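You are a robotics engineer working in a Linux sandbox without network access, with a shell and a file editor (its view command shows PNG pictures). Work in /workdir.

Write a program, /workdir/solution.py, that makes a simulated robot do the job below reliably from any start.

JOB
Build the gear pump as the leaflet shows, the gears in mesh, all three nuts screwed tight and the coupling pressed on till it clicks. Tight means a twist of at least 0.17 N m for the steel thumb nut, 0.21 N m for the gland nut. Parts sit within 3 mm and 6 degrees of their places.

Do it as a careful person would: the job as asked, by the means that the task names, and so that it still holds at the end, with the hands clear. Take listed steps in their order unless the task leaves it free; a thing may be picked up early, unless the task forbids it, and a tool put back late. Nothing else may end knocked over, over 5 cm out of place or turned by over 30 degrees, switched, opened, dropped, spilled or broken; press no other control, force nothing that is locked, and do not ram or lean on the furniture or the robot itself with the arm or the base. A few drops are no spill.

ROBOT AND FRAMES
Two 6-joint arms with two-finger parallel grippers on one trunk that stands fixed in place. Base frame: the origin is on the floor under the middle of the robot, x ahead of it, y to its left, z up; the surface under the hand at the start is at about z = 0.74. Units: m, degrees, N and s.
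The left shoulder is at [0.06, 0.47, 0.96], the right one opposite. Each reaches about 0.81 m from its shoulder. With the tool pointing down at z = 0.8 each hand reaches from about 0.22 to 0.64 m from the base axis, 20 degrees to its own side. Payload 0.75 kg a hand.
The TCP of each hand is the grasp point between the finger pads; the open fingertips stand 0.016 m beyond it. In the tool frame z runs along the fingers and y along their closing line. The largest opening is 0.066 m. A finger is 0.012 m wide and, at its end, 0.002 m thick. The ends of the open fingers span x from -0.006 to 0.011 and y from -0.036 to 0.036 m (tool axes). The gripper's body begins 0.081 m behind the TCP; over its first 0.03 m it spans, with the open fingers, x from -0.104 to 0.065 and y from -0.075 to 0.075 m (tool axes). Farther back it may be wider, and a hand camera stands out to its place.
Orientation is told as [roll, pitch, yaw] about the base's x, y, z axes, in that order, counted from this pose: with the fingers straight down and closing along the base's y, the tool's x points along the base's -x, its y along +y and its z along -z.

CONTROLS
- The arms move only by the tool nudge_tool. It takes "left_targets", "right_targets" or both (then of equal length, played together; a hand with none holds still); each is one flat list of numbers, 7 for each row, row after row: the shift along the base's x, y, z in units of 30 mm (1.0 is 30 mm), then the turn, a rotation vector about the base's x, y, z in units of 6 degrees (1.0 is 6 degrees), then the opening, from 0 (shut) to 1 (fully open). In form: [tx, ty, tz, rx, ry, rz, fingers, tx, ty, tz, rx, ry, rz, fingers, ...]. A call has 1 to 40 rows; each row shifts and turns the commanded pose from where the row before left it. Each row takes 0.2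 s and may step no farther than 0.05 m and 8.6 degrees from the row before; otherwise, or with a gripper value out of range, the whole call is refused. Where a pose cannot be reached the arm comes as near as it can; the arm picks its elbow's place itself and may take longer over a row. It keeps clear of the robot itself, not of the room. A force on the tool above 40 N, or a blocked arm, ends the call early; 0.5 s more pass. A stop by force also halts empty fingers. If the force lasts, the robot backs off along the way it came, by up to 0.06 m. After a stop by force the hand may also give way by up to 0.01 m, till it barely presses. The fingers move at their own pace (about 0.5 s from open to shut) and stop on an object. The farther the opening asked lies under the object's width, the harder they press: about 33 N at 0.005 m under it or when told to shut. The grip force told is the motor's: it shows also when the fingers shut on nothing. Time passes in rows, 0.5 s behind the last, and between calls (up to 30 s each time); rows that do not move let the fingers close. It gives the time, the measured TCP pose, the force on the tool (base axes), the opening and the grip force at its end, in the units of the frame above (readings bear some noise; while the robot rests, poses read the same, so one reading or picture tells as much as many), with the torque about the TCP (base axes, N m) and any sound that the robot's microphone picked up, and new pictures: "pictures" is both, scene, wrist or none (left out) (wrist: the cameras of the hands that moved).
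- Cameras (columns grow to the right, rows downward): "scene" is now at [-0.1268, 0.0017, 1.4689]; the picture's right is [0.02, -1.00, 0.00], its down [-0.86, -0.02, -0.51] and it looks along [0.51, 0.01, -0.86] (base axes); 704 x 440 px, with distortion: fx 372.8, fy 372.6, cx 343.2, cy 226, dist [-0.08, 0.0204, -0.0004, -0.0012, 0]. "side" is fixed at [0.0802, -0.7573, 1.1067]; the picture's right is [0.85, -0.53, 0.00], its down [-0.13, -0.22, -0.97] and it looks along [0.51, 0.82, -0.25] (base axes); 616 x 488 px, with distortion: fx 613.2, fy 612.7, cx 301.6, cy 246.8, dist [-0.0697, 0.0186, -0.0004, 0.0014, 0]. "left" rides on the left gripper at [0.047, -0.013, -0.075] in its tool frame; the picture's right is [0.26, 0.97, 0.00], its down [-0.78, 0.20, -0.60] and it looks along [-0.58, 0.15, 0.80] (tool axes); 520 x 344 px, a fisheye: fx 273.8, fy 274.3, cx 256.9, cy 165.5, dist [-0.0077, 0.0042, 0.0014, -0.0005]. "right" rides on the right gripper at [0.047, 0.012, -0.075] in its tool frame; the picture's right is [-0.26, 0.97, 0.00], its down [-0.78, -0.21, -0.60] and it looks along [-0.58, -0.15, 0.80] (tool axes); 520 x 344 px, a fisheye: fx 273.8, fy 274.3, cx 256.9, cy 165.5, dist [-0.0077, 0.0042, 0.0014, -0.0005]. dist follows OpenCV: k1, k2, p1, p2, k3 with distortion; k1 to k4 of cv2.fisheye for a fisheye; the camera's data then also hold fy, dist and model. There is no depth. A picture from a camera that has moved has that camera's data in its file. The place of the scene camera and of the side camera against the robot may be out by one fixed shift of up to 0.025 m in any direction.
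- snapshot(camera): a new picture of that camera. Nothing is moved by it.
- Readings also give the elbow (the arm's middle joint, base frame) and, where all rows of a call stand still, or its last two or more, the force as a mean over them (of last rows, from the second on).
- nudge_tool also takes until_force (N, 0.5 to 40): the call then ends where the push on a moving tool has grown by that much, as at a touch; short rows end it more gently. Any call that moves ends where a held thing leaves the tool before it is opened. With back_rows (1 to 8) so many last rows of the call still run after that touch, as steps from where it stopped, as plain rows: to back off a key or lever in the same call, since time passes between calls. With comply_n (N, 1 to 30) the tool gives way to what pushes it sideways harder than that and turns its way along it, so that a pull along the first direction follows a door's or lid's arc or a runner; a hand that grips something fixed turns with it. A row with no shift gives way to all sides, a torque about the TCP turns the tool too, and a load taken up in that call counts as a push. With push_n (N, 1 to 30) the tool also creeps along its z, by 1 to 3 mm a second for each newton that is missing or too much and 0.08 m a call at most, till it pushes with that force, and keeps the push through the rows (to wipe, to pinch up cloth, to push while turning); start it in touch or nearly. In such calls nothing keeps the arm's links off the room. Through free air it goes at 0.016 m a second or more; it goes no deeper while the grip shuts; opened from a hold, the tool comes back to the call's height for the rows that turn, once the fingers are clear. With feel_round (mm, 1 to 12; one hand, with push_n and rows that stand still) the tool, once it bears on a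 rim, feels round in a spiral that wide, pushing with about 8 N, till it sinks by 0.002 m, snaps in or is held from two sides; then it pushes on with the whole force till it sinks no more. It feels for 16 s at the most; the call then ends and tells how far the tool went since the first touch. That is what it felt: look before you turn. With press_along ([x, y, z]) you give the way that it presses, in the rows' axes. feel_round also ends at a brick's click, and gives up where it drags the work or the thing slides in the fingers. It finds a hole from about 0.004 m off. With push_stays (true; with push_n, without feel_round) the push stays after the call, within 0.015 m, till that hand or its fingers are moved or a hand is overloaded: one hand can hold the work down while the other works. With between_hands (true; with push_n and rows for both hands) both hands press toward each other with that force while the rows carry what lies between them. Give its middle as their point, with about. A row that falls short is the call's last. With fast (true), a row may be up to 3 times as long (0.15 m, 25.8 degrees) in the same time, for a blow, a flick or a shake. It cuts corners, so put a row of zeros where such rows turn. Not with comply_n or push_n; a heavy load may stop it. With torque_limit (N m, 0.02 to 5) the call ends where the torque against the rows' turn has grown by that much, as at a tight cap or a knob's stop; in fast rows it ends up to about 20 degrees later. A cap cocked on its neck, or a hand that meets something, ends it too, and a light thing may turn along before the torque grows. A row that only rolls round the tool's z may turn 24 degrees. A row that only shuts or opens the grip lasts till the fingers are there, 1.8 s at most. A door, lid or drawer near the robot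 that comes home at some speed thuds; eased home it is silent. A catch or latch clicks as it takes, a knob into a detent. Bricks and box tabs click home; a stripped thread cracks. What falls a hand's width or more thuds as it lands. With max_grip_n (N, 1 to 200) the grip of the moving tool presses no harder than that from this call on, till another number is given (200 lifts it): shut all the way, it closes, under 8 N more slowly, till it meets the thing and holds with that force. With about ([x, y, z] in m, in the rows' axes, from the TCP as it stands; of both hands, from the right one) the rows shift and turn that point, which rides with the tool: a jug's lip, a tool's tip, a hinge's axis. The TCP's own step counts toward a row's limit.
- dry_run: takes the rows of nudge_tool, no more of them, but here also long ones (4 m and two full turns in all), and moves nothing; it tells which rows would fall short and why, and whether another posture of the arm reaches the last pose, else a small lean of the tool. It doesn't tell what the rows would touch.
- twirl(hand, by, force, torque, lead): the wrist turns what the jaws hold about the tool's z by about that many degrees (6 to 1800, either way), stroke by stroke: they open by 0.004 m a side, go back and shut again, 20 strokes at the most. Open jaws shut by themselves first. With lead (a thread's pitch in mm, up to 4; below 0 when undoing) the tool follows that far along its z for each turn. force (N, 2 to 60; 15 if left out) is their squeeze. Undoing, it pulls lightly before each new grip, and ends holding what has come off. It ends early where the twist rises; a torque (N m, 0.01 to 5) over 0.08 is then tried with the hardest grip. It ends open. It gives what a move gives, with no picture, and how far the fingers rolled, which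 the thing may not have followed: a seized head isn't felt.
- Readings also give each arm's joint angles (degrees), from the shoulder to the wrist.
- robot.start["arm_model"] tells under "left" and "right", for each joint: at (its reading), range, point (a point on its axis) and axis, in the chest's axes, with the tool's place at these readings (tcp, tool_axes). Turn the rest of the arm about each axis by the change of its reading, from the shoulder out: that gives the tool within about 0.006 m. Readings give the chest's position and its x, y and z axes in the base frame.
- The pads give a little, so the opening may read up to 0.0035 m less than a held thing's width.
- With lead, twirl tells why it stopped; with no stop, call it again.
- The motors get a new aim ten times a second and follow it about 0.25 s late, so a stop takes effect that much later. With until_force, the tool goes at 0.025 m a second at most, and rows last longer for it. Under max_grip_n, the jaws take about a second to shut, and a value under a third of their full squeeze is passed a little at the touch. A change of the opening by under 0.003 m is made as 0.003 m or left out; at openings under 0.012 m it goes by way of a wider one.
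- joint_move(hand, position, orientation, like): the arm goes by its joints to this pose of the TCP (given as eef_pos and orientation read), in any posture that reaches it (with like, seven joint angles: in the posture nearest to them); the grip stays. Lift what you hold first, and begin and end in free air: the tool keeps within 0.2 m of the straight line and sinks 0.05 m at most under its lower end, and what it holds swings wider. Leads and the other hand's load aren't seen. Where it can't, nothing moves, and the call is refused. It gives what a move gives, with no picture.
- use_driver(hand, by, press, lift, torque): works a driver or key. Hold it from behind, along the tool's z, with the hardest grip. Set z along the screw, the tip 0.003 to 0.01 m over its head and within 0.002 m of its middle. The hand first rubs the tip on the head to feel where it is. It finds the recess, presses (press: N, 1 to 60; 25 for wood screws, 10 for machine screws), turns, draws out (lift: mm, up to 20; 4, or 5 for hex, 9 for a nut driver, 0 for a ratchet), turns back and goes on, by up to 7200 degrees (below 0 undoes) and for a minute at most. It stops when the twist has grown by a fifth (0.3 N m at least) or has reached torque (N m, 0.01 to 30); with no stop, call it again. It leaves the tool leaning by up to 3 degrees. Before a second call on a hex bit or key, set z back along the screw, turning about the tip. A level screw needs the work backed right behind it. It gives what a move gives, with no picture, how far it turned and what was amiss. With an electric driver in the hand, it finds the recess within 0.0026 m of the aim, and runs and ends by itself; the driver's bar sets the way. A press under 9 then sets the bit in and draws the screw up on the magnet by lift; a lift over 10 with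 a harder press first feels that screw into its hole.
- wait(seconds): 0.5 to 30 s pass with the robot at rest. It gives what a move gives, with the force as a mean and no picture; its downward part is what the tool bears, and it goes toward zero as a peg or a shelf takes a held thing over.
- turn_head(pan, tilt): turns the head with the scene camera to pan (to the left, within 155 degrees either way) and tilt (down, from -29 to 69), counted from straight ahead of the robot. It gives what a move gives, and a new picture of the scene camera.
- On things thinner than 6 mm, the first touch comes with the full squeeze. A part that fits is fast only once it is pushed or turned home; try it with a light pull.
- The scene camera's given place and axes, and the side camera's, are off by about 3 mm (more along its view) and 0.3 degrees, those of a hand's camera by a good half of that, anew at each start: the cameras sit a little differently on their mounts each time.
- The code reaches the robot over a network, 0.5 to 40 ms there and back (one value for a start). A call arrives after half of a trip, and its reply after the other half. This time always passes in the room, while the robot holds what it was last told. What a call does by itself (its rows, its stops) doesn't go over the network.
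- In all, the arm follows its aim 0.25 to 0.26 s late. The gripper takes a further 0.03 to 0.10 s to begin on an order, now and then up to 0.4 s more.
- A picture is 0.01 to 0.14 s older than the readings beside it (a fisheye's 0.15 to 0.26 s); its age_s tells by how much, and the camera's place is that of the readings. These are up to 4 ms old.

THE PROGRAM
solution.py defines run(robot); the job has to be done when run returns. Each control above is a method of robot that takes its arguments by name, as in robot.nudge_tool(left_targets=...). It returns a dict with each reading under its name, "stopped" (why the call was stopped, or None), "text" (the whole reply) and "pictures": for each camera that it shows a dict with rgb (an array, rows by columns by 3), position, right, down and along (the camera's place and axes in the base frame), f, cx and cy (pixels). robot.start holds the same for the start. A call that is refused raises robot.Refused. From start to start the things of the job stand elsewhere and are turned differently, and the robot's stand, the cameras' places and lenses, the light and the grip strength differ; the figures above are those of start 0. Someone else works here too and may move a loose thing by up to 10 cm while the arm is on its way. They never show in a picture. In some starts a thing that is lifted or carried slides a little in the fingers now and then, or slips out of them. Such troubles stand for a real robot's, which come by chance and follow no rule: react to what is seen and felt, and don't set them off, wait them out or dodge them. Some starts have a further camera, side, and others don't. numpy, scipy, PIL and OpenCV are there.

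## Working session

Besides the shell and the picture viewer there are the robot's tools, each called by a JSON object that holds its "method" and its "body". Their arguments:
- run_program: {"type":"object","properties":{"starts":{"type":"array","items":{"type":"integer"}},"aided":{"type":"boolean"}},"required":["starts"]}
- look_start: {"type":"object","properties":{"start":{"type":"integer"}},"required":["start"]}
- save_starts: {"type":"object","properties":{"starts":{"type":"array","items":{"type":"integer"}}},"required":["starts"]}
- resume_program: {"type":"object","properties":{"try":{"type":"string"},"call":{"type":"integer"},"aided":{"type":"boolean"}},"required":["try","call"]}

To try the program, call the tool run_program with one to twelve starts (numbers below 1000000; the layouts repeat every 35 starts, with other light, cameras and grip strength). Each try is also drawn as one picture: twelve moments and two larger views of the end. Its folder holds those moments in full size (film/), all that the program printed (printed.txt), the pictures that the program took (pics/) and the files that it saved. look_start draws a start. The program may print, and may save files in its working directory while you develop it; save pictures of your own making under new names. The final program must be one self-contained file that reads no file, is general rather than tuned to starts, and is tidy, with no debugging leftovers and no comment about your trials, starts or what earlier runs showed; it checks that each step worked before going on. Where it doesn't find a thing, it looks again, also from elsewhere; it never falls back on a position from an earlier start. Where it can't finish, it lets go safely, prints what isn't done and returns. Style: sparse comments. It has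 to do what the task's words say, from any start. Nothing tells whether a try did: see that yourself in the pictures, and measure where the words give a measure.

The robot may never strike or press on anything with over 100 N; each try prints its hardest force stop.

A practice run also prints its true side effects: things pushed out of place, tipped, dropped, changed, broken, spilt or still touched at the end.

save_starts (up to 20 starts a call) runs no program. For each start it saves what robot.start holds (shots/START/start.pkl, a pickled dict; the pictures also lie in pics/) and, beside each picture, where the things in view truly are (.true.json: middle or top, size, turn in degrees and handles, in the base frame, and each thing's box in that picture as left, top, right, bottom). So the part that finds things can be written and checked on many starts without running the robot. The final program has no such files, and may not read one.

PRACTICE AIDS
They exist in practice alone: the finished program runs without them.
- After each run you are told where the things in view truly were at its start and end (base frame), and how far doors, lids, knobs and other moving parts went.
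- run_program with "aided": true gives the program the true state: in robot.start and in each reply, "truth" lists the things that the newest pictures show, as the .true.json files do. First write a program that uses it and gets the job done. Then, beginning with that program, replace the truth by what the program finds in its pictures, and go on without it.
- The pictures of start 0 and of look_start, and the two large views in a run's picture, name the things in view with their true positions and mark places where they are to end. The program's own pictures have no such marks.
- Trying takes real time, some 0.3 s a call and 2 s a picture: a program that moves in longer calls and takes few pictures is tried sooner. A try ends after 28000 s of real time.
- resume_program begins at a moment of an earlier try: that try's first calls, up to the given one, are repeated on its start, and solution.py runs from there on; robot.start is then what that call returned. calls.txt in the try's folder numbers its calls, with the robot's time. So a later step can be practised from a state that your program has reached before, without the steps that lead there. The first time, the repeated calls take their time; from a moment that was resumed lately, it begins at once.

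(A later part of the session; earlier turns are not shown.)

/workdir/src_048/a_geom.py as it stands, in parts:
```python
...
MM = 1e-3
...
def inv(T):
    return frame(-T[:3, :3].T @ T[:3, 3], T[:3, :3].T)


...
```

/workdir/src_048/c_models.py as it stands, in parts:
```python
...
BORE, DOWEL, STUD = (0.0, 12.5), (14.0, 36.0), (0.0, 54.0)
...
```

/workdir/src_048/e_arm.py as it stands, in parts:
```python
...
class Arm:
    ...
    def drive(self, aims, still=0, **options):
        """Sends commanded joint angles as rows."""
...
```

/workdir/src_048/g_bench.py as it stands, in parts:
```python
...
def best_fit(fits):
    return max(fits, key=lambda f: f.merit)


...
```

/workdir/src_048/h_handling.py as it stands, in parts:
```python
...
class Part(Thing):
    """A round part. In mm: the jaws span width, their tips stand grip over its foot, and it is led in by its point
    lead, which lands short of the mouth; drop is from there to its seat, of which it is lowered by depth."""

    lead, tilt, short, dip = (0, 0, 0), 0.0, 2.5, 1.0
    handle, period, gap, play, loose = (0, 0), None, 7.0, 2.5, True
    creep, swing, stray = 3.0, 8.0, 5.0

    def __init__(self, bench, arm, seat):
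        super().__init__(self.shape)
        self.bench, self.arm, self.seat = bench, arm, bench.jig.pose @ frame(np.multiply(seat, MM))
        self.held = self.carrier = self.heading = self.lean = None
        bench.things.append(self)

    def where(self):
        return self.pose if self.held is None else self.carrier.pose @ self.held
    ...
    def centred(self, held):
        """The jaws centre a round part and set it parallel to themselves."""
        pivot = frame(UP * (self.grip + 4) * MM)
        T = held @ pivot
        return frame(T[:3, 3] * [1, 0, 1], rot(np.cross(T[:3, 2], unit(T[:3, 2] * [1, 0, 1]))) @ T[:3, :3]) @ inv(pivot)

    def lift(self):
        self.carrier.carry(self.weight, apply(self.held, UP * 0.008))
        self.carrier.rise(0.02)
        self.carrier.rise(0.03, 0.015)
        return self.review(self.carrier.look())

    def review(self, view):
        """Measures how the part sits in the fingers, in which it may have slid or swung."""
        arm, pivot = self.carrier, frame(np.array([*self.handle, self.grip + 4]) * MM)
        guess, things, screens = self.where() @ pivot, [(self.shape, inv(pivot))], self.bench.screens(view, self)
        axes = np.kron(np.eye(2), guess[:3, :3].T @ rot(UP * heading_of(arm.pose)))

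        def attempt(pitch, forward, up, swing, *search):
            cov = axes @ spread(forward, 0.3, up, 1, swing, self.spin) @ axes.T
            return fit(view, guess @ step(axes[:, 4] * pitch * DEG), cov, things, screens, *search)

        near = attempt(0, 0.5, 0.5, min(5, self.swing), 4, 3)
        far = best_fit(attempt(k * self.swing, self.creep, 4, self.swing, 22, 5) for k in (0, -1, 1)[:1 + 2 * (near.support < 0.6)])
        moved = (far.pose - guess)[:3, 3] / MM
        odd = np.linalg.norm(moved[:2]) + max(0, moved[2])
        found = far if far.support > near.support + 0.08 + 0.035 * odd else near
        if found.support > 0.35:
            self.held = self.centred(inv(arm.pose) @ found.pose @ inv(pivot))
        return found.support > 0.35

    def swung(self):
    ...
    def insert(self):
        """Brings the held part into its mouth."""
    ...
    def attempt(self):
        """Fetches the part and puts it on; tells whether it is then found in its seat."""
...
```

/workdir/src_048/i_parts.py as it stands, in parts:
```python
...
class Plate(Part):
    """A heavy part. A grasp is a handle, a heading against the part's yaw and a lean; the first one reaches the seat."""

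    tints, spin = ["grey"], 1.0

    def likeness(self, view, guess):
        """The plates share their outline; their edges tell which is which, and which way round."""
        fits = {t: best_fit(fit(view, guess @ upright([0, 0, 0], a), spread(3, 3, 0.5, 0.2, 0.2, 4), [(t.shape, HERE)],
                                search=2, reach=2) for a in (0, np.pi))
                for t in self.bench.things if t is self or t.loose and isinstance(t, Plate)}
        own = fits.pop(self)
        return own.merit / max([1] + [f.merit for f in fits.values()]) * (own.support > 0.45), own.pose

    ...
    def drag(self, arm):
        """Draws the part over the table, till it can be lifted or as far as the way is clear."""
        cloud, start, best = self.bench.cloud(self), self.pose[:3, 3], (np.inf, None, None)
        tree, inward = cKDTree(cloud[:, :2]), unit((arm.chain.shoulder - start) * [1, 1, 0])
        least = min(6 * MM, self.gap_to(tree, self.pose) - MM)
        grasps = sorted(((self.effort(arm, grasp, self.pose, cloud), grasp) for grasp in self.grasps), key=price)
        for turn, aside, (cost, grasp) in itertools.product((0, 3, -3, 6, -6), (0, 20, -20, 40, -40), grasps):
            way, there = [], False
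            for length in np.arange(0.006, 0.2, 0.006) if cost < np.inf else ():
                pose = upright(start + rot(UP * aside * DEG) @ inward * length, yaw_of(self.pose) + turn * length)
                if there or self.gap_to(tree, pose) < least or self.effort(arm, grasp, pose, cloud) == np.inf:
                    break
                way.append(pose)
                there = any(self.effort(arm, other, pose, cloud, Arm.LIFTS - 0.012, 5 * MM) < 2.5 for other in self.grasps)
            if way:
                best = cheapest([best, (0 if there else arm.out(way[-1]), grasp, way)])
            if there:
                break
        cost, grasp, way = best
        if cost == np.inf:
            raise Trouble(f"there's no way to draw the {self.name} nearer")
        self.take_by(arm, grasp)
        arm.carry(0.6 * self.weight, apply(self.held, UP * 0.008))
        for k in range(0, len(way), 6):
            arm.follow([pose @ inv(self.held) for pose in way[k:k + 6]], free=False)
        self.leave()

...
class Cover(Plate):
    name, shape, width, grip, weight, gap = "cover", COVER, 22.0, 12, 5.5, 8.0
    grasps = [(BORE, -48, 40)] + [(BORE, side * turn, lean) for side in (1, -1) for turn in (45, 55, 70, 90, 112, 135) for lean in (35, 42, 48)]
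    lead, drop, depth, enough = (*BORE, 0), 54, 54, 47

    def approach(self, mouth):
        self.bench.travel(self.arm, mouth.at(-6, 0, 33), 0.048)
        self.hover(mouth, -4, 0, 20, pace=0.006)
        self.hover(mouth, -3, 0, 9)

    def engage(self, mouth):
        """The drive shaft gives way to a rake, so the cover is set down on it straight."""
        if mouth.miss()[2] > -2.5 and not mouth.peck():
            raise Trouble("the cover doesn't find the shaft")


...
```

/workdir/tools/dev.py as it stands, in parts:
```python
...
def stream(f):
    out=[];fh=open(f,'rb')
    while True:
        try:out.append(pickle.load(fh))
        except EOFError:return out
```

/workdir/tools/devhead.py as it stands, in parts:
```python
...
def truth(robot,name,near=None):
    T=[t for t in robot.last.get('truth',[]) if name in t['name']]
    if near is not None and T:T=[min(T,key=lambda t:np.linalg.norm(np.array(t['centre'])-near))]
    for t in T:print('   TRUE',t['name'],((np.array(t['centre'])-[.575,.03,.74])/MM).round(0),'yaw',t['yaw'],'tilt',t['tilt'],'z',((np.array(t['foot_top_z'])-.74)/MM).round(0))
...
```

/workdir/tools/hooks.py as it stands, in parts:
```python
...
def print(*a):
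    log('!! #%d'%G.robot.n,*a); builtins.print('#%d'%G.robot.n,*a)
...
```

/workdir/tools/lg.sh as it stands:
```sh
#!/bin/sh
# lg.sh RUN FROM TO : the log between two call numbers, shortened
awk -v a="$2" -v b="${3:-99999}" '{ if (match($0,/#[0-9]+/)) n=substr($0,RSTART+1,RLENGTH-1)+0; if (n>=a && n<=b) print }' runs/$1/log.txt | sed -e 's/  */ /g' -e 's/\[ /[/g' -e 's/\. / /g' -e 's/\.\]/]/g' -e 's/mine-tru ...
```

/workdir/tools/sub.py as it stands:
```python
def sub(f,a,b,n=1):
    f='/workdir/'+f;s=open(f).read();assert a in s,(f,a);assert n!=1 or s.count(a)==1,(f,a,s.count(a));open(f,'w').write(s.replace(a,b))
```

```bash
cd /workdir && tools/lg.sh 048_start23 240 256 | cut -c1-230; sed -n 240,248p runs/048_start23/calls.txt; grep -B3 -A3 "holds nothing" runs/045_start*/log.txt | cut -c1-260 | head -30; python3 - <<'E'
import sys;sys.path.insert(0,'/workdir/tools')
from dev import *
for run,a,b in (('048_start23',241,247),):
    for d in stream(f'runs/{run}/drive.pkl'):
        if a<=d['n']<=b:print(d['n'],d['t'],d['by'],d['rows'],(d['pose'][:3,3]/MM).round(1),d['w'],d['stop'])
E
```

```text
 fit #240 spot gear case [1.3 -0.4 -0 -0 -0 -0.2] 0.71 224 pic 84 ok T [-148 24] foot 0 tilt 0 yaw -110.0 | d [0.2 -0.5 -0.3]
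 fit #243 held gear case [-0.1 -0.2 -0 -0 0.2 -0.1] 0.72 228 pic 85 near 0.72 far 0.73 lean 47.1 T [-149 25] foot 48 tilt 0 yaw -111.0 | d [-0.6 -0.8 -0.2]
 # 244 nudge_tool | stopped in row 5 (left hand): the held thing left the tool; the commanded pose is now the measured one
!! #245 gear case: the left hand holds nothing
 release #245 gear case
 survey #251 gear case [424.3 64 -20.4] T [-146 31] foot 0 tilt 0 yaw -111.0 | d [0.5 -0.8 0 ]
 survey #251 cover [616.3 -138.3 22.7] T [45 -173] foot 0 tilt 0 yaw -67.0 | d [1.6 1 -0.1]
 survey #251 thumb nut [386.5 -62.7 -0 ] T [-183 -97] foot 0 tilt 0 yaw -56.0 | d [-0.2 0.5 -0.4]
 survey #251 thumb nut [477 -233.1 0 ] T [-94 -267] foot 0 tilt 0 yaw -116.0 | d [1.5 0.1 -0.3]
 survey #251 seal [442.2 188.9 0 ] T [-127 155] foot 0 tilt 0 yaw -97.0 | d [-0.6 0.1 -0.3]
 survey #251 gland nut [358.5 -173.5 0 ] T [-213 -206] foot 0 tilt 0 yaw -90.0 | d [1.9 -1.4 -0.2]
 survey #251 coupling [370.5 330.5 0 ] T [-198 293] foot 0 tilt 0 yaw -77.0 | d [-1.5 3.6 0 ]
 fit #254 spot gear case [-0.6 0.7 -0.9 0.1 -0.3 -0.2] 0.84 256 pic 86 ok T [-146 31] foot 0 tilt 0 yaw -111.0 | d [0.2 0.1 -0.9]
 fit #254 spot thumb nut [0 0 0 0 0 0] 0.00 0 pic 87 NO T [-183 -97] foot 0 tilt 0 yaw -56.0 | d [-0.2 0.5 -0.4]
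 fit #254 spot seal [-0.2 0.1 -0.1 0 -0 0 ] 0.88 40 pic 88 ok T [-127 155] foot 0 tilt 0 yaw -97.0 | d [-0.9 0.1 -0.4]
 take #254 gear case left heading -111 lean 47 put None [424 64.9 -20.6]
240 358.6 s nudge_tool
241 360.6 s nudge_tool
242 361.6 s nudge_tool
243 362.4 s nudge_tool
244 364.7 s nudge_tool
245 365.4 s joint_move
246 366.5 s nudge_tool
247 368.0 s nudge_tool
248 369.1 s nudge_tool
runs/045_start1/log.txt-  shut #383 [1.4 0.8 0.9] w 21.8 33.4
runs/045_start1/log.txt-    fit #384 spot cover [ 1.4 -0.1 -0.1  0.  -0.  -0.9] 0.66 202 pic 121 ok TRUE at [ -25. -264.] foot 0 tilt 0 yaw -86.0 | mine-true [ 0.7 -0.4  0.6]
runs/045_start1/log.txt-   # 385 nudge_tool | stopped in row 6 (right hand): the held thing left the tool; the commanded pose is now the measured one
runs/045_start1/log.txt:!! #386 cover: the right hand holds nothing
runs/045_start1/log.txt-  release #386 cover
runs/045_start1/log.txt-    survey #393 cover [ 553.1 -244.4    4.2] TRUE at [ -25. -264.] foot 0 tilt 0 yaw -86.0 | mine-true [ 0.6  0.4 -0.4]
runs/045_start1/log.txt-    survey #393 thumb nut [ 424.5 -133.3   -0. ] TRUE at [-153. -154.] foot 0 tilt 0 yaw -103.0 | mine-true [-0.   1.5 -0.2]
--
runs/045_start3/log.txt-    fit #860 held thumb nut [-8.5 -0.1  0.5  0.2  9.  -0. ] 0.45 34 pic 180 near 0.30 far 0.45 lean 47.2 TRUE at [-202.  -72.] foot 35 tilt 2 yaw -72.0 | mine-true [-7.7 -0.8 14.1]
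runs/045_start3/log.txt-  insert #860 thumb nut
runs/045_start3/log.txt-   # 861 nudge_tool | stopped in row 4 (left hand): the held thing left the tool; the commanded pose is now the measured one
runs/045_start3/log.txt:!! #862 thumb nut: the left hand holds nothing
runs/045_start3/log.txt-  release #862 thumb nut
runs/045_start3/log.txt-    survey #868 thumb nut [379.5 -57.5   0. ] TRUE at [-201.  -73.] foot 0 tilt 0 yaw -75.0 | mine-true [ 5.  -2.  -0.2]
runs/045_start3/log.txt-    survey #868 seal [514.5 316.    0. ] TRUE at [-62. 301.] foot 0 tilt 0 yaw -117.0 | mine-true [-1.  -1.7  0. ]
241 360.6 line/rise 6 [429.5  80.8 779.2] 0.0554 None
242 361.6 line/rise 3 [428.7  81.2 808.1] 0.0554 None
243 362.4 look/lift 0 [428.7  81.3 808.5] 0.0554 None
245 365.4 line/cross 5 [428.9  80.  894.1] 0.0 None
246 366.5 open/release 0 [429.5  79.7 895.5] 0.0659 None
247 368.0 line/rise 5 [428.9  79.1 911.5] 0.0659 None
```

```bash
cd /workdir && python3 - <<'E'
import sys;sys.path.insert(0,'/workdir/tools')
from dev import *
T=stream('runs/047_start20/truth.pkl')
for n,t in T:
    if n in(232,):
        for x in t:print(x)
print([x['name'] for x in T[0][1]])
E
python3 - <<'E'
import sys;sys.path.insert(0,'/workdir/tools')
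from sub import sub
P='src/i_parts.py';H='src/h_handling.py'
sub(P,'''    """A heavy part. A grasp is a handle, a heading against the part's yaw and a lean; the first one reaches the seat."""

    tints, spin = ["grey"], 1.0
''','''    """A heavy part. A grasp is a handle, a heading against the part's yaw and a lean. The first of grasps reaches
    the seat; pulls hold too weakly to lift."""

    tints, spin, trust, pulls = ["grey"], 1.0, 0.45, []
''')
sub(P,"for grasp in self.grasps), key=price)\n        for turn, aside","for grasp in self.grasps + self.pulls), key=price)\n        for turn, aside")
sub(P,'''    grasps = [(BORE, -48, 40)] + [(BORE, side * turn, lean) for side in (1, -1) for turn in (45, 55, 70, 90, 112, 135) for lean in (35, 42, 48)]
''','''    grasps = [(BORE, -48, 40)] + [(BORE, turn, lean) for turn in (45, -45, 90, -90) for lean in (35, 42, 48)]
    pulls = [(BORE, side * turn, lean) for side in (1, -1) for turn in (55, 70, 112, 135) for lean in (35, 42, 48)]
''')
sub(H,"    creep, swing, stray = 3.0, 8.0, 5.0\n","    creep, swing, stray, trust = 3.0, 8.0, 5.0, 0.35\n")
sub(H,'''        far = best_fit(attempt(k * self.swing, self.creep, 4, self.swing, 22, 5) for k in (0, -1, 1)[:1 + 2 * (near.support < 0.6)])
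''','''        pitches = np.array([0, -1, 1, -2, 2])[:1 + 2 * (near.support < 0.6) + 2 * (near.support < 0.35)] * self.swing
        far = best_fit(attempt(pitch, self.creep, 4, self.swing, 22, 5) for pitch in pitches)
''')
sub(H,'''        if found.support > 0.35:
            self.held = self.centred(inv(arm.pose) @ found.pose @ inv(pivot))
        return found.support > 0.35
''','''        if found.support > self.trust:
            self.held = self.centred(inv(arm.pose) @ found.pose @ inv(pivot))
        return found.support > self.trust
''')
E
export OMP_NUM_THREADS=1; (PL=1 timeout 550 python3 tools/plancheck.py $(seq 0 17) > /tmp/pc_a.txt 2>&1 &) ; PL=1 timeout 550 python3 tools/plancheck.py $(seq 18 34) > /tmp/pc_b.txt 2>&1; sleep 15; cat /tmp/pc_a.txt /tmp/pc_b.txt | sed 's/bush | bush | dowel | dowel | gear[^|]*//; s/| drive | idler //; s/| thumb | thumb.*//' | paste - -
```

```text
{'name': 'dowel pin', 'centre': [0.585, 0.25, 0.76], 'size': [0.008, 0.008, 0.037], 'yaw': -90.0, 'tilt': 0, 'foot_top_z': [0.742, 0.779]}
{'name': 'dowel pin', 'centre': [0.585, 0.202, 0.76], 'size': [0.008, 0.008, 0.037], 'yaw': -90.0, 'tilt': 0, 'foot_top_z': [0.742, 0.779]}
{'name': 'carbon bush', 'centre': [0.575, 0.018, 0.775], 'size': [0.016, 0.015, 0.014], 'yaw': -151.0, 'tilt': 0, 'foot_top_z': [0.768, 0.782]}
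{'name': 'carbon bush', 'centre': [0.576, 0.042, 0.788], 'size': [0.016, 0.015, 0.014], 'yaw': 21.0, 'tilt': 27, 'foot_top_z': [0.777, 0.799]}
{'name': 'gear case', 'centre': [0.491, -0.116, 0.748], 'size': [0.134, 0.056, 0.016], 'yaw': -95.0, 'tilt': 0, 'foot_top_z': [0.74, 0.756]}
{'name': 'drive gear', 'centre': [0.585, 0.364, 0.785], 'size': [0.03, 0.028, 0.082], 'yaw': -79.0, 'tilt': 0, 'foot_top_z': [0.744, 0.826]}
{'name': 'idler gear', 'centre': [0.585, 0.304, 0.766], 'size': [0.03, 0.028, 0.044], 'yaw': -79.0, 'tilt': 0, 'foot_top_z': [0.744, 0.787]}
{'name': 'pump cover', 'centre': [0.682, -0.185, 0.752], 'size': [0.134, 0.056, 0.024], 'yaw': -77.0, 'tilt': 0, 'foot_top_z': [0.74, 0.764]}
{'name': 'shaft seal', 'centre': [0.53, 0.35, 0.747], 'size': [0.015, 0.014, 0.014], 'yaw': -55.0, 'tilt': 0, 'foot_top_z': [0.74, 0.754]}
{'name': 'steel thumb nut', 'centre': [0.36, -0.013, 0.75], 'size': [0.022, 0.022, 0.02], 'yaw': -124.0, 'tilt': 0, 'foot_top_z': [0.74, 0.76]}
{'name': 'steel thumb nut', 'centre': [0.557, -0.128, 0.75], 'size': [0.022, 0.022, 0.02], 'yaw': -52.0, 'tilt': 0, 'foot_top_z': [0.74, 0.76]}
{'name': 'gland nut', 'centre': [0.372, -0.157, 0.75], 'size': [0.03, 0.03, 0.02], 'yaw': -112.0, 'tilt': 0, 'foot_top_z': [0.74, 0.76]}
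{'name': 'shaft coupling', 'centre': [0.39, 0.236, 0.752], 'size': [0.025, 0.025, 0.024], 'yaw': -115.0, 'tilt': 0, 'foot_top_z': [0.74, 0.764]}
{'name': 'gear pump leaflet', 'centre': [0.827, 0.126, 0.873], 'size': [0.42, 0.193, 0.265], 'yaw': -91.0, 'tilt': 0, 'foot_top_z': [0.74, 1.005]}
['dowel pin', 'dowel pin', 'carbon bush', 'carbon bush', 'gear case', 'drive gear', 'idler gear', 'pump cover', 'shaft seal', 'steel thumb nut', 'steel thumb nut', 'gland nut', 'shaft coupling']
0 | cover g45,42 drag113,0 g90,35 to 360,0,20 	1 | cover g45,35 drag101,0 g90,35 to 360,0,20 
2 | cover g45,35 drag113,0 g90,35 to 344,0,20 	3 | cover g55,42 drag155,0 g90,35 to 360,44,20 
4 | cover g55,35 drag77,0 g90,35 to 360,15,20 	5 | cover g45,42 drag119,0 g90,35 to 360,0,20 
6 | cover g45,35 drag101,0 g90,35 to 375,44,20 	7 | cover g45,42 drag143,0 g90,35 to 360,15,20 
8 | cover g45,35 drag89,0 g90,35 to 360,0,20 	9 | cover g70,42 drag155,26 g90,35 to 360,15,20 
10 | cover g55,48 drag161,0 g90,35 to 360,15,20 	11 | cover g45,42 drag161,27 g90,35 to 375,15,20 
12 | cover g70,42 drag131,0 g90,35 to 360,0,20 	13 | cover g45,42 drag119,0 g90,42 to 420,44,20 
14 | cover g90,42 drag125,0 g90,35 to 360,15,20 	15 | cover g90,35 drag149,0 g90,35 to 344,0,20 
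16 | cover g90,42 drag119,0 g90,35 to 360,0,20 	17 | cover g70,42 drag119,0 g90,35 to 360,15,20 
18 | cover g70,42 drag179,30 g90,35 to 360,0,20 [4s] 	19 | cover g55,35 drag107,0 g90,35 to 360,15,20 
20 | cover g45,48 drag143,0 g90,35 to 390,44,20 	21 | cover g45,35 drag119,0 g90,35 to 360,15,20 
22 | cover g45,42 drag143,0 g90,35 to 360,15,20 	23 | cover g45,35 drag101,0 g90,35 to 360,30,20 
24 | cover g90,35 drag107,0 g90,35 to 360,30,20 	25 | cover g90,35 drag65,0 g90,35 to 375,30,20 
26 | cover g70,35 drag101,0 g90,42 to 360,89,20 	27 | cover g45,35 drag173,0 g90,35 to 360,44,20 
28 | cover g55,35 drag101,0 g90,35 to 360,0,20 	29 | cover g55,35 drag77,0 g90,35 to 360,15,20 
30 | cover g45,42 drag149,0 g45,35 to 404,44,20 	31 | cover g45,42 drag155,0 g90,35 to 375,30,20 
32 | cover g45,42 drag137,0 g45,35 to 404,75,-20 	33 | cover g70,48 drag185,31 g90,35 to 360,0,20 
34 | cover g70,42 drag179,30 g90,35 to 360,15,20 	
```

```bash
cd /workdir && ls && wc -l src/* && cat mk.sh && diff -r src src_048 | head -120
```

```text
__pycache__
blob.py
exp1.py
exp10.py
exp11.py
exp12.py
exp13.py
exp14.py
exp15.py
exp16.py
exp17.py
exp18.py
exp19.py
exp2.py
exp20.py
exp21.py
exp22.py
exp23.py
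exp24.py
exp25.py
exp26.py
exp27.py
exp28.py
exp29.py
exp3.py
exp4.py
exp5.py
exp6.py
exp7.py
exp8.py
exp9.py
lib1.py
lib2.py
lib3.py
mk.sh
pics
probe1.py
runs
shots
solution.py
src
src_043
src_045
src_047
src_048
src_old
start0
tools
  102 src/a_geom.py
  252 src/b_vision.py
  107 src/c_models.py
   77 src/c_survey.py
  121 src/d_chain.py
  202 src/e_arm.py
   73 src/f_plan.py
  192 src/g_bench.py
  392 src/h_handling.py
  384 src/i_parts.py
   83 src/j_job.py
 1985 total
#!/bin/sh
# dev build; "./mk.sh final" leaves the hooks out
if [ "$1" = final ]; then cat src/[a-y]_*.py > solution.py; else cat src/[a-y]_*.py tools/hooks.py "$@" > solution.py; fi
python3 -m py_compile solution.py
diff -r src/h_handling.py src_048/h_handling.py
117c117
<     creep, swing, stray, trust = 3.0, 8.0, 5.0, 0.35
---
>     creep, swing, stray = 3.0, 8.0, 5.0
253,254c253
<         pitches = np.array([0, -1, 1, -2, 2])[:1 + 2 * (near.support < 0.6) + 2 * (near.support < 0.35)] * self.swing
<         far = best_fit(attempt(pitch, self.creep, 4, self.swing, 22, 5) for pitch in pitches)
---
>         far = best_fit(attempt(k * self.swing, self.creep, 4, self.swing, 22, 5) for k in (0, -1, 1)[:1 + 2 * (near.support < 0.6)])
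258c257
<         if found.support > self.trust:
---
>         if found.support > 0.35:
260c259
<         return found.support > self.trust
---
>         return found.support > 0.35
diff -r src/i_parts.py src_048/i_parts.py
79,80c79
<     """A heavy part. A grasp is a handle, a heading against the part's yaw and a lean. The first of grasps reaches
<     the seat; pulls hold too weakly to lift."""
---
>     """A heavy part. A grasp is a handle, a heading against the part's yaw and a lean; the first one reaches the seat."""
82c81
<     tints, spin, trust, pulls = ["grey"], 1.0, 0.45, []
---
>     tints, spin = ["grey"], 1.0
159c158
<         grasps = sorted(((self.effort(arm, grasp, self.pose, cloud), grasp) for grasp in self.grasps + self.pulls), key=price)
---
>         grasps = sorted(((self.effort(arm, grasp, self.pose, cloud), grasp) for grasp in self.grasps), key=price)
260,261c259
<     grasps = [(BORE, -48, 40)] + [(BORE, turn, lean) for turn in (45, -45, 90, -90) for lean in (35, 42, 48)]
<     pulls = [(BORE, side * turn, lean) for side in (1, -1) for turn in (55, 70, 112, 135) for lean in (35, 42, 48)]
---
>     grasps = [(BORE, -48, 40)] + [(BORE, side * turn, lean) for side in (1, -1) for turn in (45, 55, 70, 90, 112, 135) for lean in (35, 42, 48)]
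```

```bash
cd /workdir && cat src/a_geom.py src/b_vision.py
```

```text
"""Builds the gear pump with two soft arms, steering each hand by its own camera."""
import contextlib
import functools
import itertools
import re

import cv2
import numpy as np
from scipy import ndimage
from scipy.spatial import ConvexHull, cKDTree
from scipy.spatial.transform import Rotation

MM = 1e-3
DEG = np.pi / 180
DOWN = np.diag([-1.0, 1.0, -1.0])
UP = np.array([0.0, 0.0, 1.0])
TABLE = 0.74


# ---------------------------------------------------------------- geometry

def rot(vector):
    return cv2.Rodrigues(np.asarray(vector, float))[0]


def rotvec(matrix):
    return Rotation.from_matrix(matrix).as_rotvec()


def frame(p=(0, 0, 0), R=np.eye(3)):
    T = np.eye(4)
    T[:3, :3], T[:3, 3] = R, p
    return T


def inv(T):
    return frame(-T[:3, :3].T @ T[:3, 3], T[:3, :3].T)


def apply(T, points):
    return np.asarray(points) @ T[:3, :3].T + T[:3, 3]


def step(v):
    return frame(v[:3], rot(v[3:]))


def unstep(T):
    return np.r_[T[:3, 3], rotvec(T[:3, :3])]


def adjoint(T):
    """Carries a small step in frame T over to T's parent frame."""
    R = T[:3, :3]
    return np.block([[R, np.cross(T[:3, 3], R.T).T], [np.zeros((3, 3)), R]])


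def upright(p, yaw=0.0):
    return frame(p, rot(UP * yaw))


def shifted(T, d):
    return frame(T[:3, 3] + d, T[:3, :3])


def yaw_of(T):
    return np.arctan2(T[1, 0] - T[0, 1], T[0, 0] + T[1, 1])


def tilt_of(T):
    return np.arccos(np.clip(T[2, 2], -1, 1))


def wrap(angle, period=2 * np.pi):
    return (angle + period / 2) % period - period / 2


def unit(v):
    return v / (np.linalg.norm(v, axis=-1, keepdims=True) + 1e-12)


def spread(*sigma):
    """Covariance of a pose from its sigmas: three in mm, three in degrees."""
    return np.diag((np.array(sigma, float) * np.repeat([MM, DEG], 3)) ** 2)


def turned(T, point, vector):
    return frame(point, rot(vector)) @ frame(-point) @ T


def heading_of(tool):
    return np.arctan2(-tool[0, 1], tool[1, 1])


def bearing(d):
    return np.arctan2(d[1], d[0])


def leaning(p, heading, lean):
    """Tool pose with level jaws, its fingers leaning from straight down toward heading."""
    return frame(p, rot(UP * heading) @ rot([0, -lean, 0]) @ DOWN)


# ---------------------------------------------------------------- pictures

class View:
    """One picture with its lens model."""

    def __init__(self, picture):
        self.rgb = np.asarray(picture["rgb"], np.float32)
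        self.focal = np.array([picture["f"], picture.get("fy", picture["f"])])
        self.centre = np.array([picture["cx"], picture["cy"]])
        self.dist = np.r_[np.asarray(picture.get("dist", []), float), np.zeros(5)]
        self.fisheye = picture.get("model") == "fisheye"
        u, _, v = np.linalg.svd(np.array([picture[k] for k in ("right", "down", "along")], float).T)
        self.pose = frame(picture["position"], u @ v)
        self.free = np.zeros(self.rgb.shape[:2], np.uint8)
        self.free[3:-3, 3:-3] = 1
        soft = np.sqrt(cv2.GaussianBlur(self.rgb, (0, 0), 0.7) + 8)
        soft *= 10 / np.percentile(soft, 75, axis=(0, 1))
        self.dx = cv2.Scharr(soft.astype(np.float32), -1, 1, 0) / 32
        self.dy = cv2.Scharr(soft.astype(np.float32), -1, 0, 1) / 32
        self.noise = float(np.median(np.abs(self.dx))) * 1.5 + 0.005

    def project(self, X):
        d = self.dist
        if self.fisheye:
            r = np.hypot(X[..., 0], X[..., 1]) + 1e-12
            a = np.arctan2(r, X[..., 2])
            xy = X[..., :2] * (a * np.polyval([*d[3::-1], 1], a * a) / r)[..., None]
        else:
            xy = X[..., :2] / np.maximum(X[..., 2:], 1e-3)
            xy = xy + self._radial(xy)
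        return xy * self.focal + self.centre

    def _radial(self, xy):
        d, x, y = self.dist, xy[..., 0], xy[..., 1]
        r2 = np.minimum(x * x + y * y, 3.0)
        k = r2 * (d[0] + r2 * (d[1] + r2 * d[4]))
        return np.stack([x * k + 2 * d[2] * x * y + d[3] * (r2 + 2 * x * x),
                         y * k + 2 * d[3] * x * y + d[2] * (r2 + 2 * y * y)], -1)

    def rays(self, uv):
        bent = (np.asarray(uv, float) - self.centre) / self.focal
        if self.fisheye:
            r = np.linalg.norm(bent, axis=-1, keepdims=True) + 1e-12
            a = r
            for _ in range(5):
                a = r / np.polyval([*self.dist[3::-1], 1], a * a)
            return np.concatenate([bent / r * np.sin(a), np.cos(a)], -1)
        xy = bent
        for _ in range(10):
            xy = bent - self._radial(xy)
        return unit(np.concatenate([xy, np.ones_like(xy[..., :1])], -1))

    def pixels(self, points):
        return self.project(apply(inv(self.pose), points))

    def on_level(self, uv, z):
        ray = self.rays(uv) @ self.pose[:3, :3].T
        return self.pose[:3, 3] + ray * (z - self.pose[2, 3]) / np.minimum(ray[..., 2:], -1e-3)

    def sample(self, image, uv, mode=cv2.INTER_LINEAR):
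        uv = np.asarray(uv, np.float32)
        flat = uv.reshape(-1, uv.shape[-2], 2) if uv.ndim > 2 else uv[None]
        out = cv2.remap(image, flat[..., 0], flat[..., 1], mode)
        return out.reshape(uv.shape[:-1] + image.shape[2:])

    def is_free(self, uv):
        return self.sample(self.free, uv, cv2.INTER_NEAREST) > 0

    def cover(self, X, margin=3):
        """Marks the picture of the convex hull of X (camera axes) as hidden."""
        i, j = np.triu_indices(len(X), 1)
        t = np.linspace(0, 1, 7)[:, None, None]
        X = (X[i] * t + X[j] * (1 - t)).reshape(-1, 3)
        hull = cv2.convexHull(np.round(self.project(X[X[:, 2] > 0])).astype(np.int32))
        cv2.fillConvexPoly(self.free, hull, 0)
        cv2.polylines(self.free, [hull], True, 0, 2 * margin)

    def contrast(self, uv, normal, sign):
        """Edge strength across normal; sign says whether the far side is brighter (0: either)."""
        g = (self.sample(self.dx, uv, cv2.INTER_CUBIC) * normal[..., :1]
             + self.sample(self.dy, uv, cv2.INTER_CUBIC) * normal[..., 1:])
        return np.where(g.sum(-1) * sign < 0, 0, np.linalg.norm(g, axis=-1)) * self.is_free(uv)


# ---------------------------------------------------------------- shapes and their fit

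def circle(x, y, r, n=40):
    a = np.arange(n) * 2 * np.pi / n
    return np.stack([x + r * np.cos(a), y + r * np.sin(a)], 1)


class Shape:
    """Edges and convex blocks of a thing, given in mm; outlines run anticlockwise."""

    def __init__(self):
        self.edges = np.zeros((0, 8))
        self.blocks = []
        self.cloud = np.zeros((0, 3))

    def line(self, points, sign=0, weight=1.0, closed=True, gap=1.0):
        points = np.asarray(points, float)
        if closed:
            points = np.vstack([points, points[:1]])
        along = np.r_[0, np.cumsum(np.linalg.norm(np.diff(points, axis=0), axis=1))]
        n = max(3, int(along[-1] / gap))
        s = (np.arange(n) + 0.5) * along[-1] / n
        k = np.searchsorted(along, s) - 1
        tangent = unit(points[k + 1] - points[k])
        at = points[k] + tangent * (s - along[k])[:, None]
        self.edges = np.vstack([self.edges, np.c_[at * MM, tangent, np.full(n, sign), np.full(n, weight)]])
        return self

    def rim(self, outline, z, sign=0, weight=1.0):
        return self.line(np.c_[outline, np.full(len(outline), z)], sign, weight)

    def block(self, outline, z0, z1, top=1.0, foot=1.0, side=1.0):
        for z, weight in ((z1, top), (z0, foot)):
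            if weight:
                self.rim(outline, z, weight=weight)
        outline = outline * MM
        run = np.roll(outline, -1, 0) - outline
        normal = unit(np.c_[run[:, 1], -run[:, 0]])
        planes = np.vstack([np.c_[normal, np.zeros(len(run)), (normal * outline).sum(1)],
                            [0, 0, 1, z1 * MM], [0, 0, -1, -z0 * MM]])
        self.blocks.append((outline, planes, z0 * MM, z1 * MM, side))
        grid = np.mgrid[tuple(slice(a, b, 4 * MM) for a, b in zip(outline.min(0), outline.max(0)))].reshape(2, -1).T
        top = grid[(grid @ normal.T < planes[:-2, 3]).all(1)]
        wall = np.vstack([p + np.outer(np.arange(0, 1, min(1, 3 * MM / np.linalg.norm(d))), d) for p, d in zip(outline, run)])
        wall = wall[::max(1, int(2 * MM * len(wall) / np.linalg.norm(run, axis=1).sum()))]
        self.cloud = np.vstack([self.cloud, np.c_[top, np.full(len(top), z1 * MM)]]
                               + [np.c_[wall, np.full(len(wall), z * MM)] for z in np.arange(z1, z0, -4.0)])
        return self

    def outline_from(self, eye):
        """All edges, with the blocks' upright silhouettes as they are seen from eye."""
        rows = [self.edges]
        for outline, planes, z0, z1, side in self.blocks:
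            facing = planes[:-2, :3] @ eye > planes[:-2, 3]
            for k in np.nonzero(facing != np.roll(facing, 1))[0] if side else ():
                z = np.arange(z0 + MM, z1 - 0.9 * MM, MM)
                rows.append(np.array([[*outline[k], h, 0, 0, 1, 0, side] for h in z]).reshape(-1, 8))
        return np.vstack(rows)

    def hides(self, eye, points):
        hidden = np.zeros(len(points), bool)
        for _, planes, *_ in self.blocks:
            start = planes[:, :3] @ eye - planes[:, 3] + 0.15 * MM
            rate = (points - eye) @ planes[:, :3].T
            t = -start / np.where(np.abs(rate) < 1e-12, 1e-12, rate)
            enter = np.where(rate < 0, t, 0).max(1)
            hidden |= enter < np.minimum(np.where(rate >= 0, t, 1).min(1), 1)
        return hidden


class Outline:
    """The visible edge points of some placed shapes, in the frame that is being fitted."""

    def __init__(self, view, T, things, screens=(), spacing=2.5):
        eye = inv(T)[:3, 3]
        rows = []
        for shape, place in things:
            e = shape.outline_from(apply(inv(place), eye))
            rows.append(np.c_[apply(place, e[:, :3]), e[:, 3:6] @ place[:3, :3].T, e[:, 6:]])
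        e = np.vstack(rows)
        X = apply(T, e[:, :3])
        uv = view.project(X)
        run = view.project(apply(T, e[:, :3] + e[:, 3:6] * MM)) - uv
        length = np.linalg.norm(run, axis=1)
        keep = view.is_free(uv) & (X[:, 2] > 0.01)
        keep &= np.diff(np.floor(np.cumsum(np.minimum(length / spacing, 1))), prepend=0) > 0
        for shape, place in [*things, *screens]:
            k = np.nonzero(keep)[0]
            keep[k] = ~shape.hides(apply(inv(place), eye), apply(inv(place), e[k, :3]))
        self.points, self.sign, self.weight = e[keep, :3], e[keep, 6], e[keep, 7]
        self.uv, self.tangent = uv[keep], unit(run[keep])
        self.normal = np.c_[-self.tangent[:, 1], self.tangent[:, 0]]

    def __len__(self):
        return len(self.points)

    def slopes(self, view, T):
        """Picture motion of each point for a small step of the frame."""
        moved = [view.project(apply(T @ step(d), self.points)) for d in np.eye(6) * 1e-5]
        return (np.stack(moved, -1) - self.uv[..., None]) / 1e-5

    def match(self, view, reach):
        """Offset along the normal to the likeliest edge within reach pixels, and its quality."""
        s = np.arange(-reach - 1, reach + 1.01, 0.5)
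        uv = self.uv[:, None] + s[:, None] * self.normal[:, None]
        g = np.mean([view.contrast(uv + t * self.tangent[:, None], self.normal[:, None], self.sign[:, None])
                     for t in (-1.0, 0.0, 1.0)], 0)
        a, b, c = g[:, :-2], g[:, 1:-1], g[:, 2:]
        quality = b * b / (b * b + (5 * view.noise) ** 2) * ((b > a) & (b >= c) & (np.minimum(a, c) > 0))
        k = (quality * b ** 0.3 * np.exp(-(s[1:-1] / reach) ** 2)).argmax(1)
        i = np.arange(len(k))
        a, b, c = a[i, k], b[i, k], c[i, k]
        return s[1:-1][k] + 0.25 * (a - c) / np.minimum(a - 2 * b + c, -1e-9), quality[i, k]

    def shifts(self, view, reach, count):
        """The picture shifts at which the outline lies best on edges."""
        s = np.arange(-reach, reach + 0.1, 1.0)
        grid = np.stack(np.meshgrid(s, s), -1).reshape(-1, 2)
        k = np.unique(np.linspace(0, len(self) - 1, 250).astype(int))
        g = view.contrast(self.uv[k, None] + grid, self.normal[k, None], self.sign[k, None])
        score = (self.weight[k] @ (g / (g + 8 * view.noise))).reshape(len(s), len(s))
        score = cv2.GaussianBlur(score, (0, 0), 0.8)
        peaks = np.nonzero((score == ndimage.maximum_filter(score, 5)).ravel())[0]
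        return grid[peaks[np.argsort(-score.ravel()[peaks])[:count]]]


class Fit:
    """A fitted pose; info is what the picture tells of it, support the share of edges found."""

    def __init__(self, pose, info=np.zeros((6, 6)), support=0.0, count=0.0, strain=0.0):
        self.pose, self.info, self.support, self.count, self.strain = pose, info, support, count, strain
        self.merit = count * support


def fit(view, guess, cov, things, screens=(), search=0, tries=3, reach=4.0):
    """Fits the pose (world axes) of placed shapes; cov is the doubt about guess in its own axes."""
    T0 = inv(view.pose) @ guess
    prior = np.linalg.inv(cov + np.eye(6) * 1e-12)

    def outline(T):
        back = inv(view.pose @ T)
        return Outline(view, T, things, [(shape, back @ place) for shape, place in screens])

    def settle(T):
        for r in (reach, reach, (reach + 2) / 2, 2.0, 1.5, 1.5):
            o = outline(T)
            if len(o) < 8:
                return Fit(guess)
            offset, quality = o.match(view, r)
            J = np.einsum("ni,nij->nj", o.normal, o.slopes(view, T))
            off, d = unstep(inv(T0) @ T), np.zeros(6)
            for width in (r, r / 2, r / 3, r / 3):
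                w = o.weight * quality / (1 + ((offset - J @ d) / width) ** 2) ** 2
                info = (J.T * w) @ J / 0.8 ** 2
                d = np.linalg.solve(info + prior, (J.T * w) @ offset / 0.8 ** 2 - prior @ off)
            T = T @ step(d)
        found = (o.weight * quality) @ (np.abs(offset - J @ d) < 0.8)
        return Fit(view.pose @ T, info, found / o.weight.sum(), found, (off + d) @ prior @ (off + d))

    starts = [T0]
    o = outline(T0)
    if search and len(o) >= 8:
        J = o.slopes(view, T0).reshape(-1, 6)
        gain = np.linalg.solve(J.T @ J * 10 / len(o) + prior, J.T * 10 / len(o))
        starts += [T0 @ step(gain @ np.tile(s, len(o))) for s in o.shifts(view, search, tries)]
    return max((settle(T) for T in starts), key=lambda f: f.merit - 0.5 * f.strain)
```

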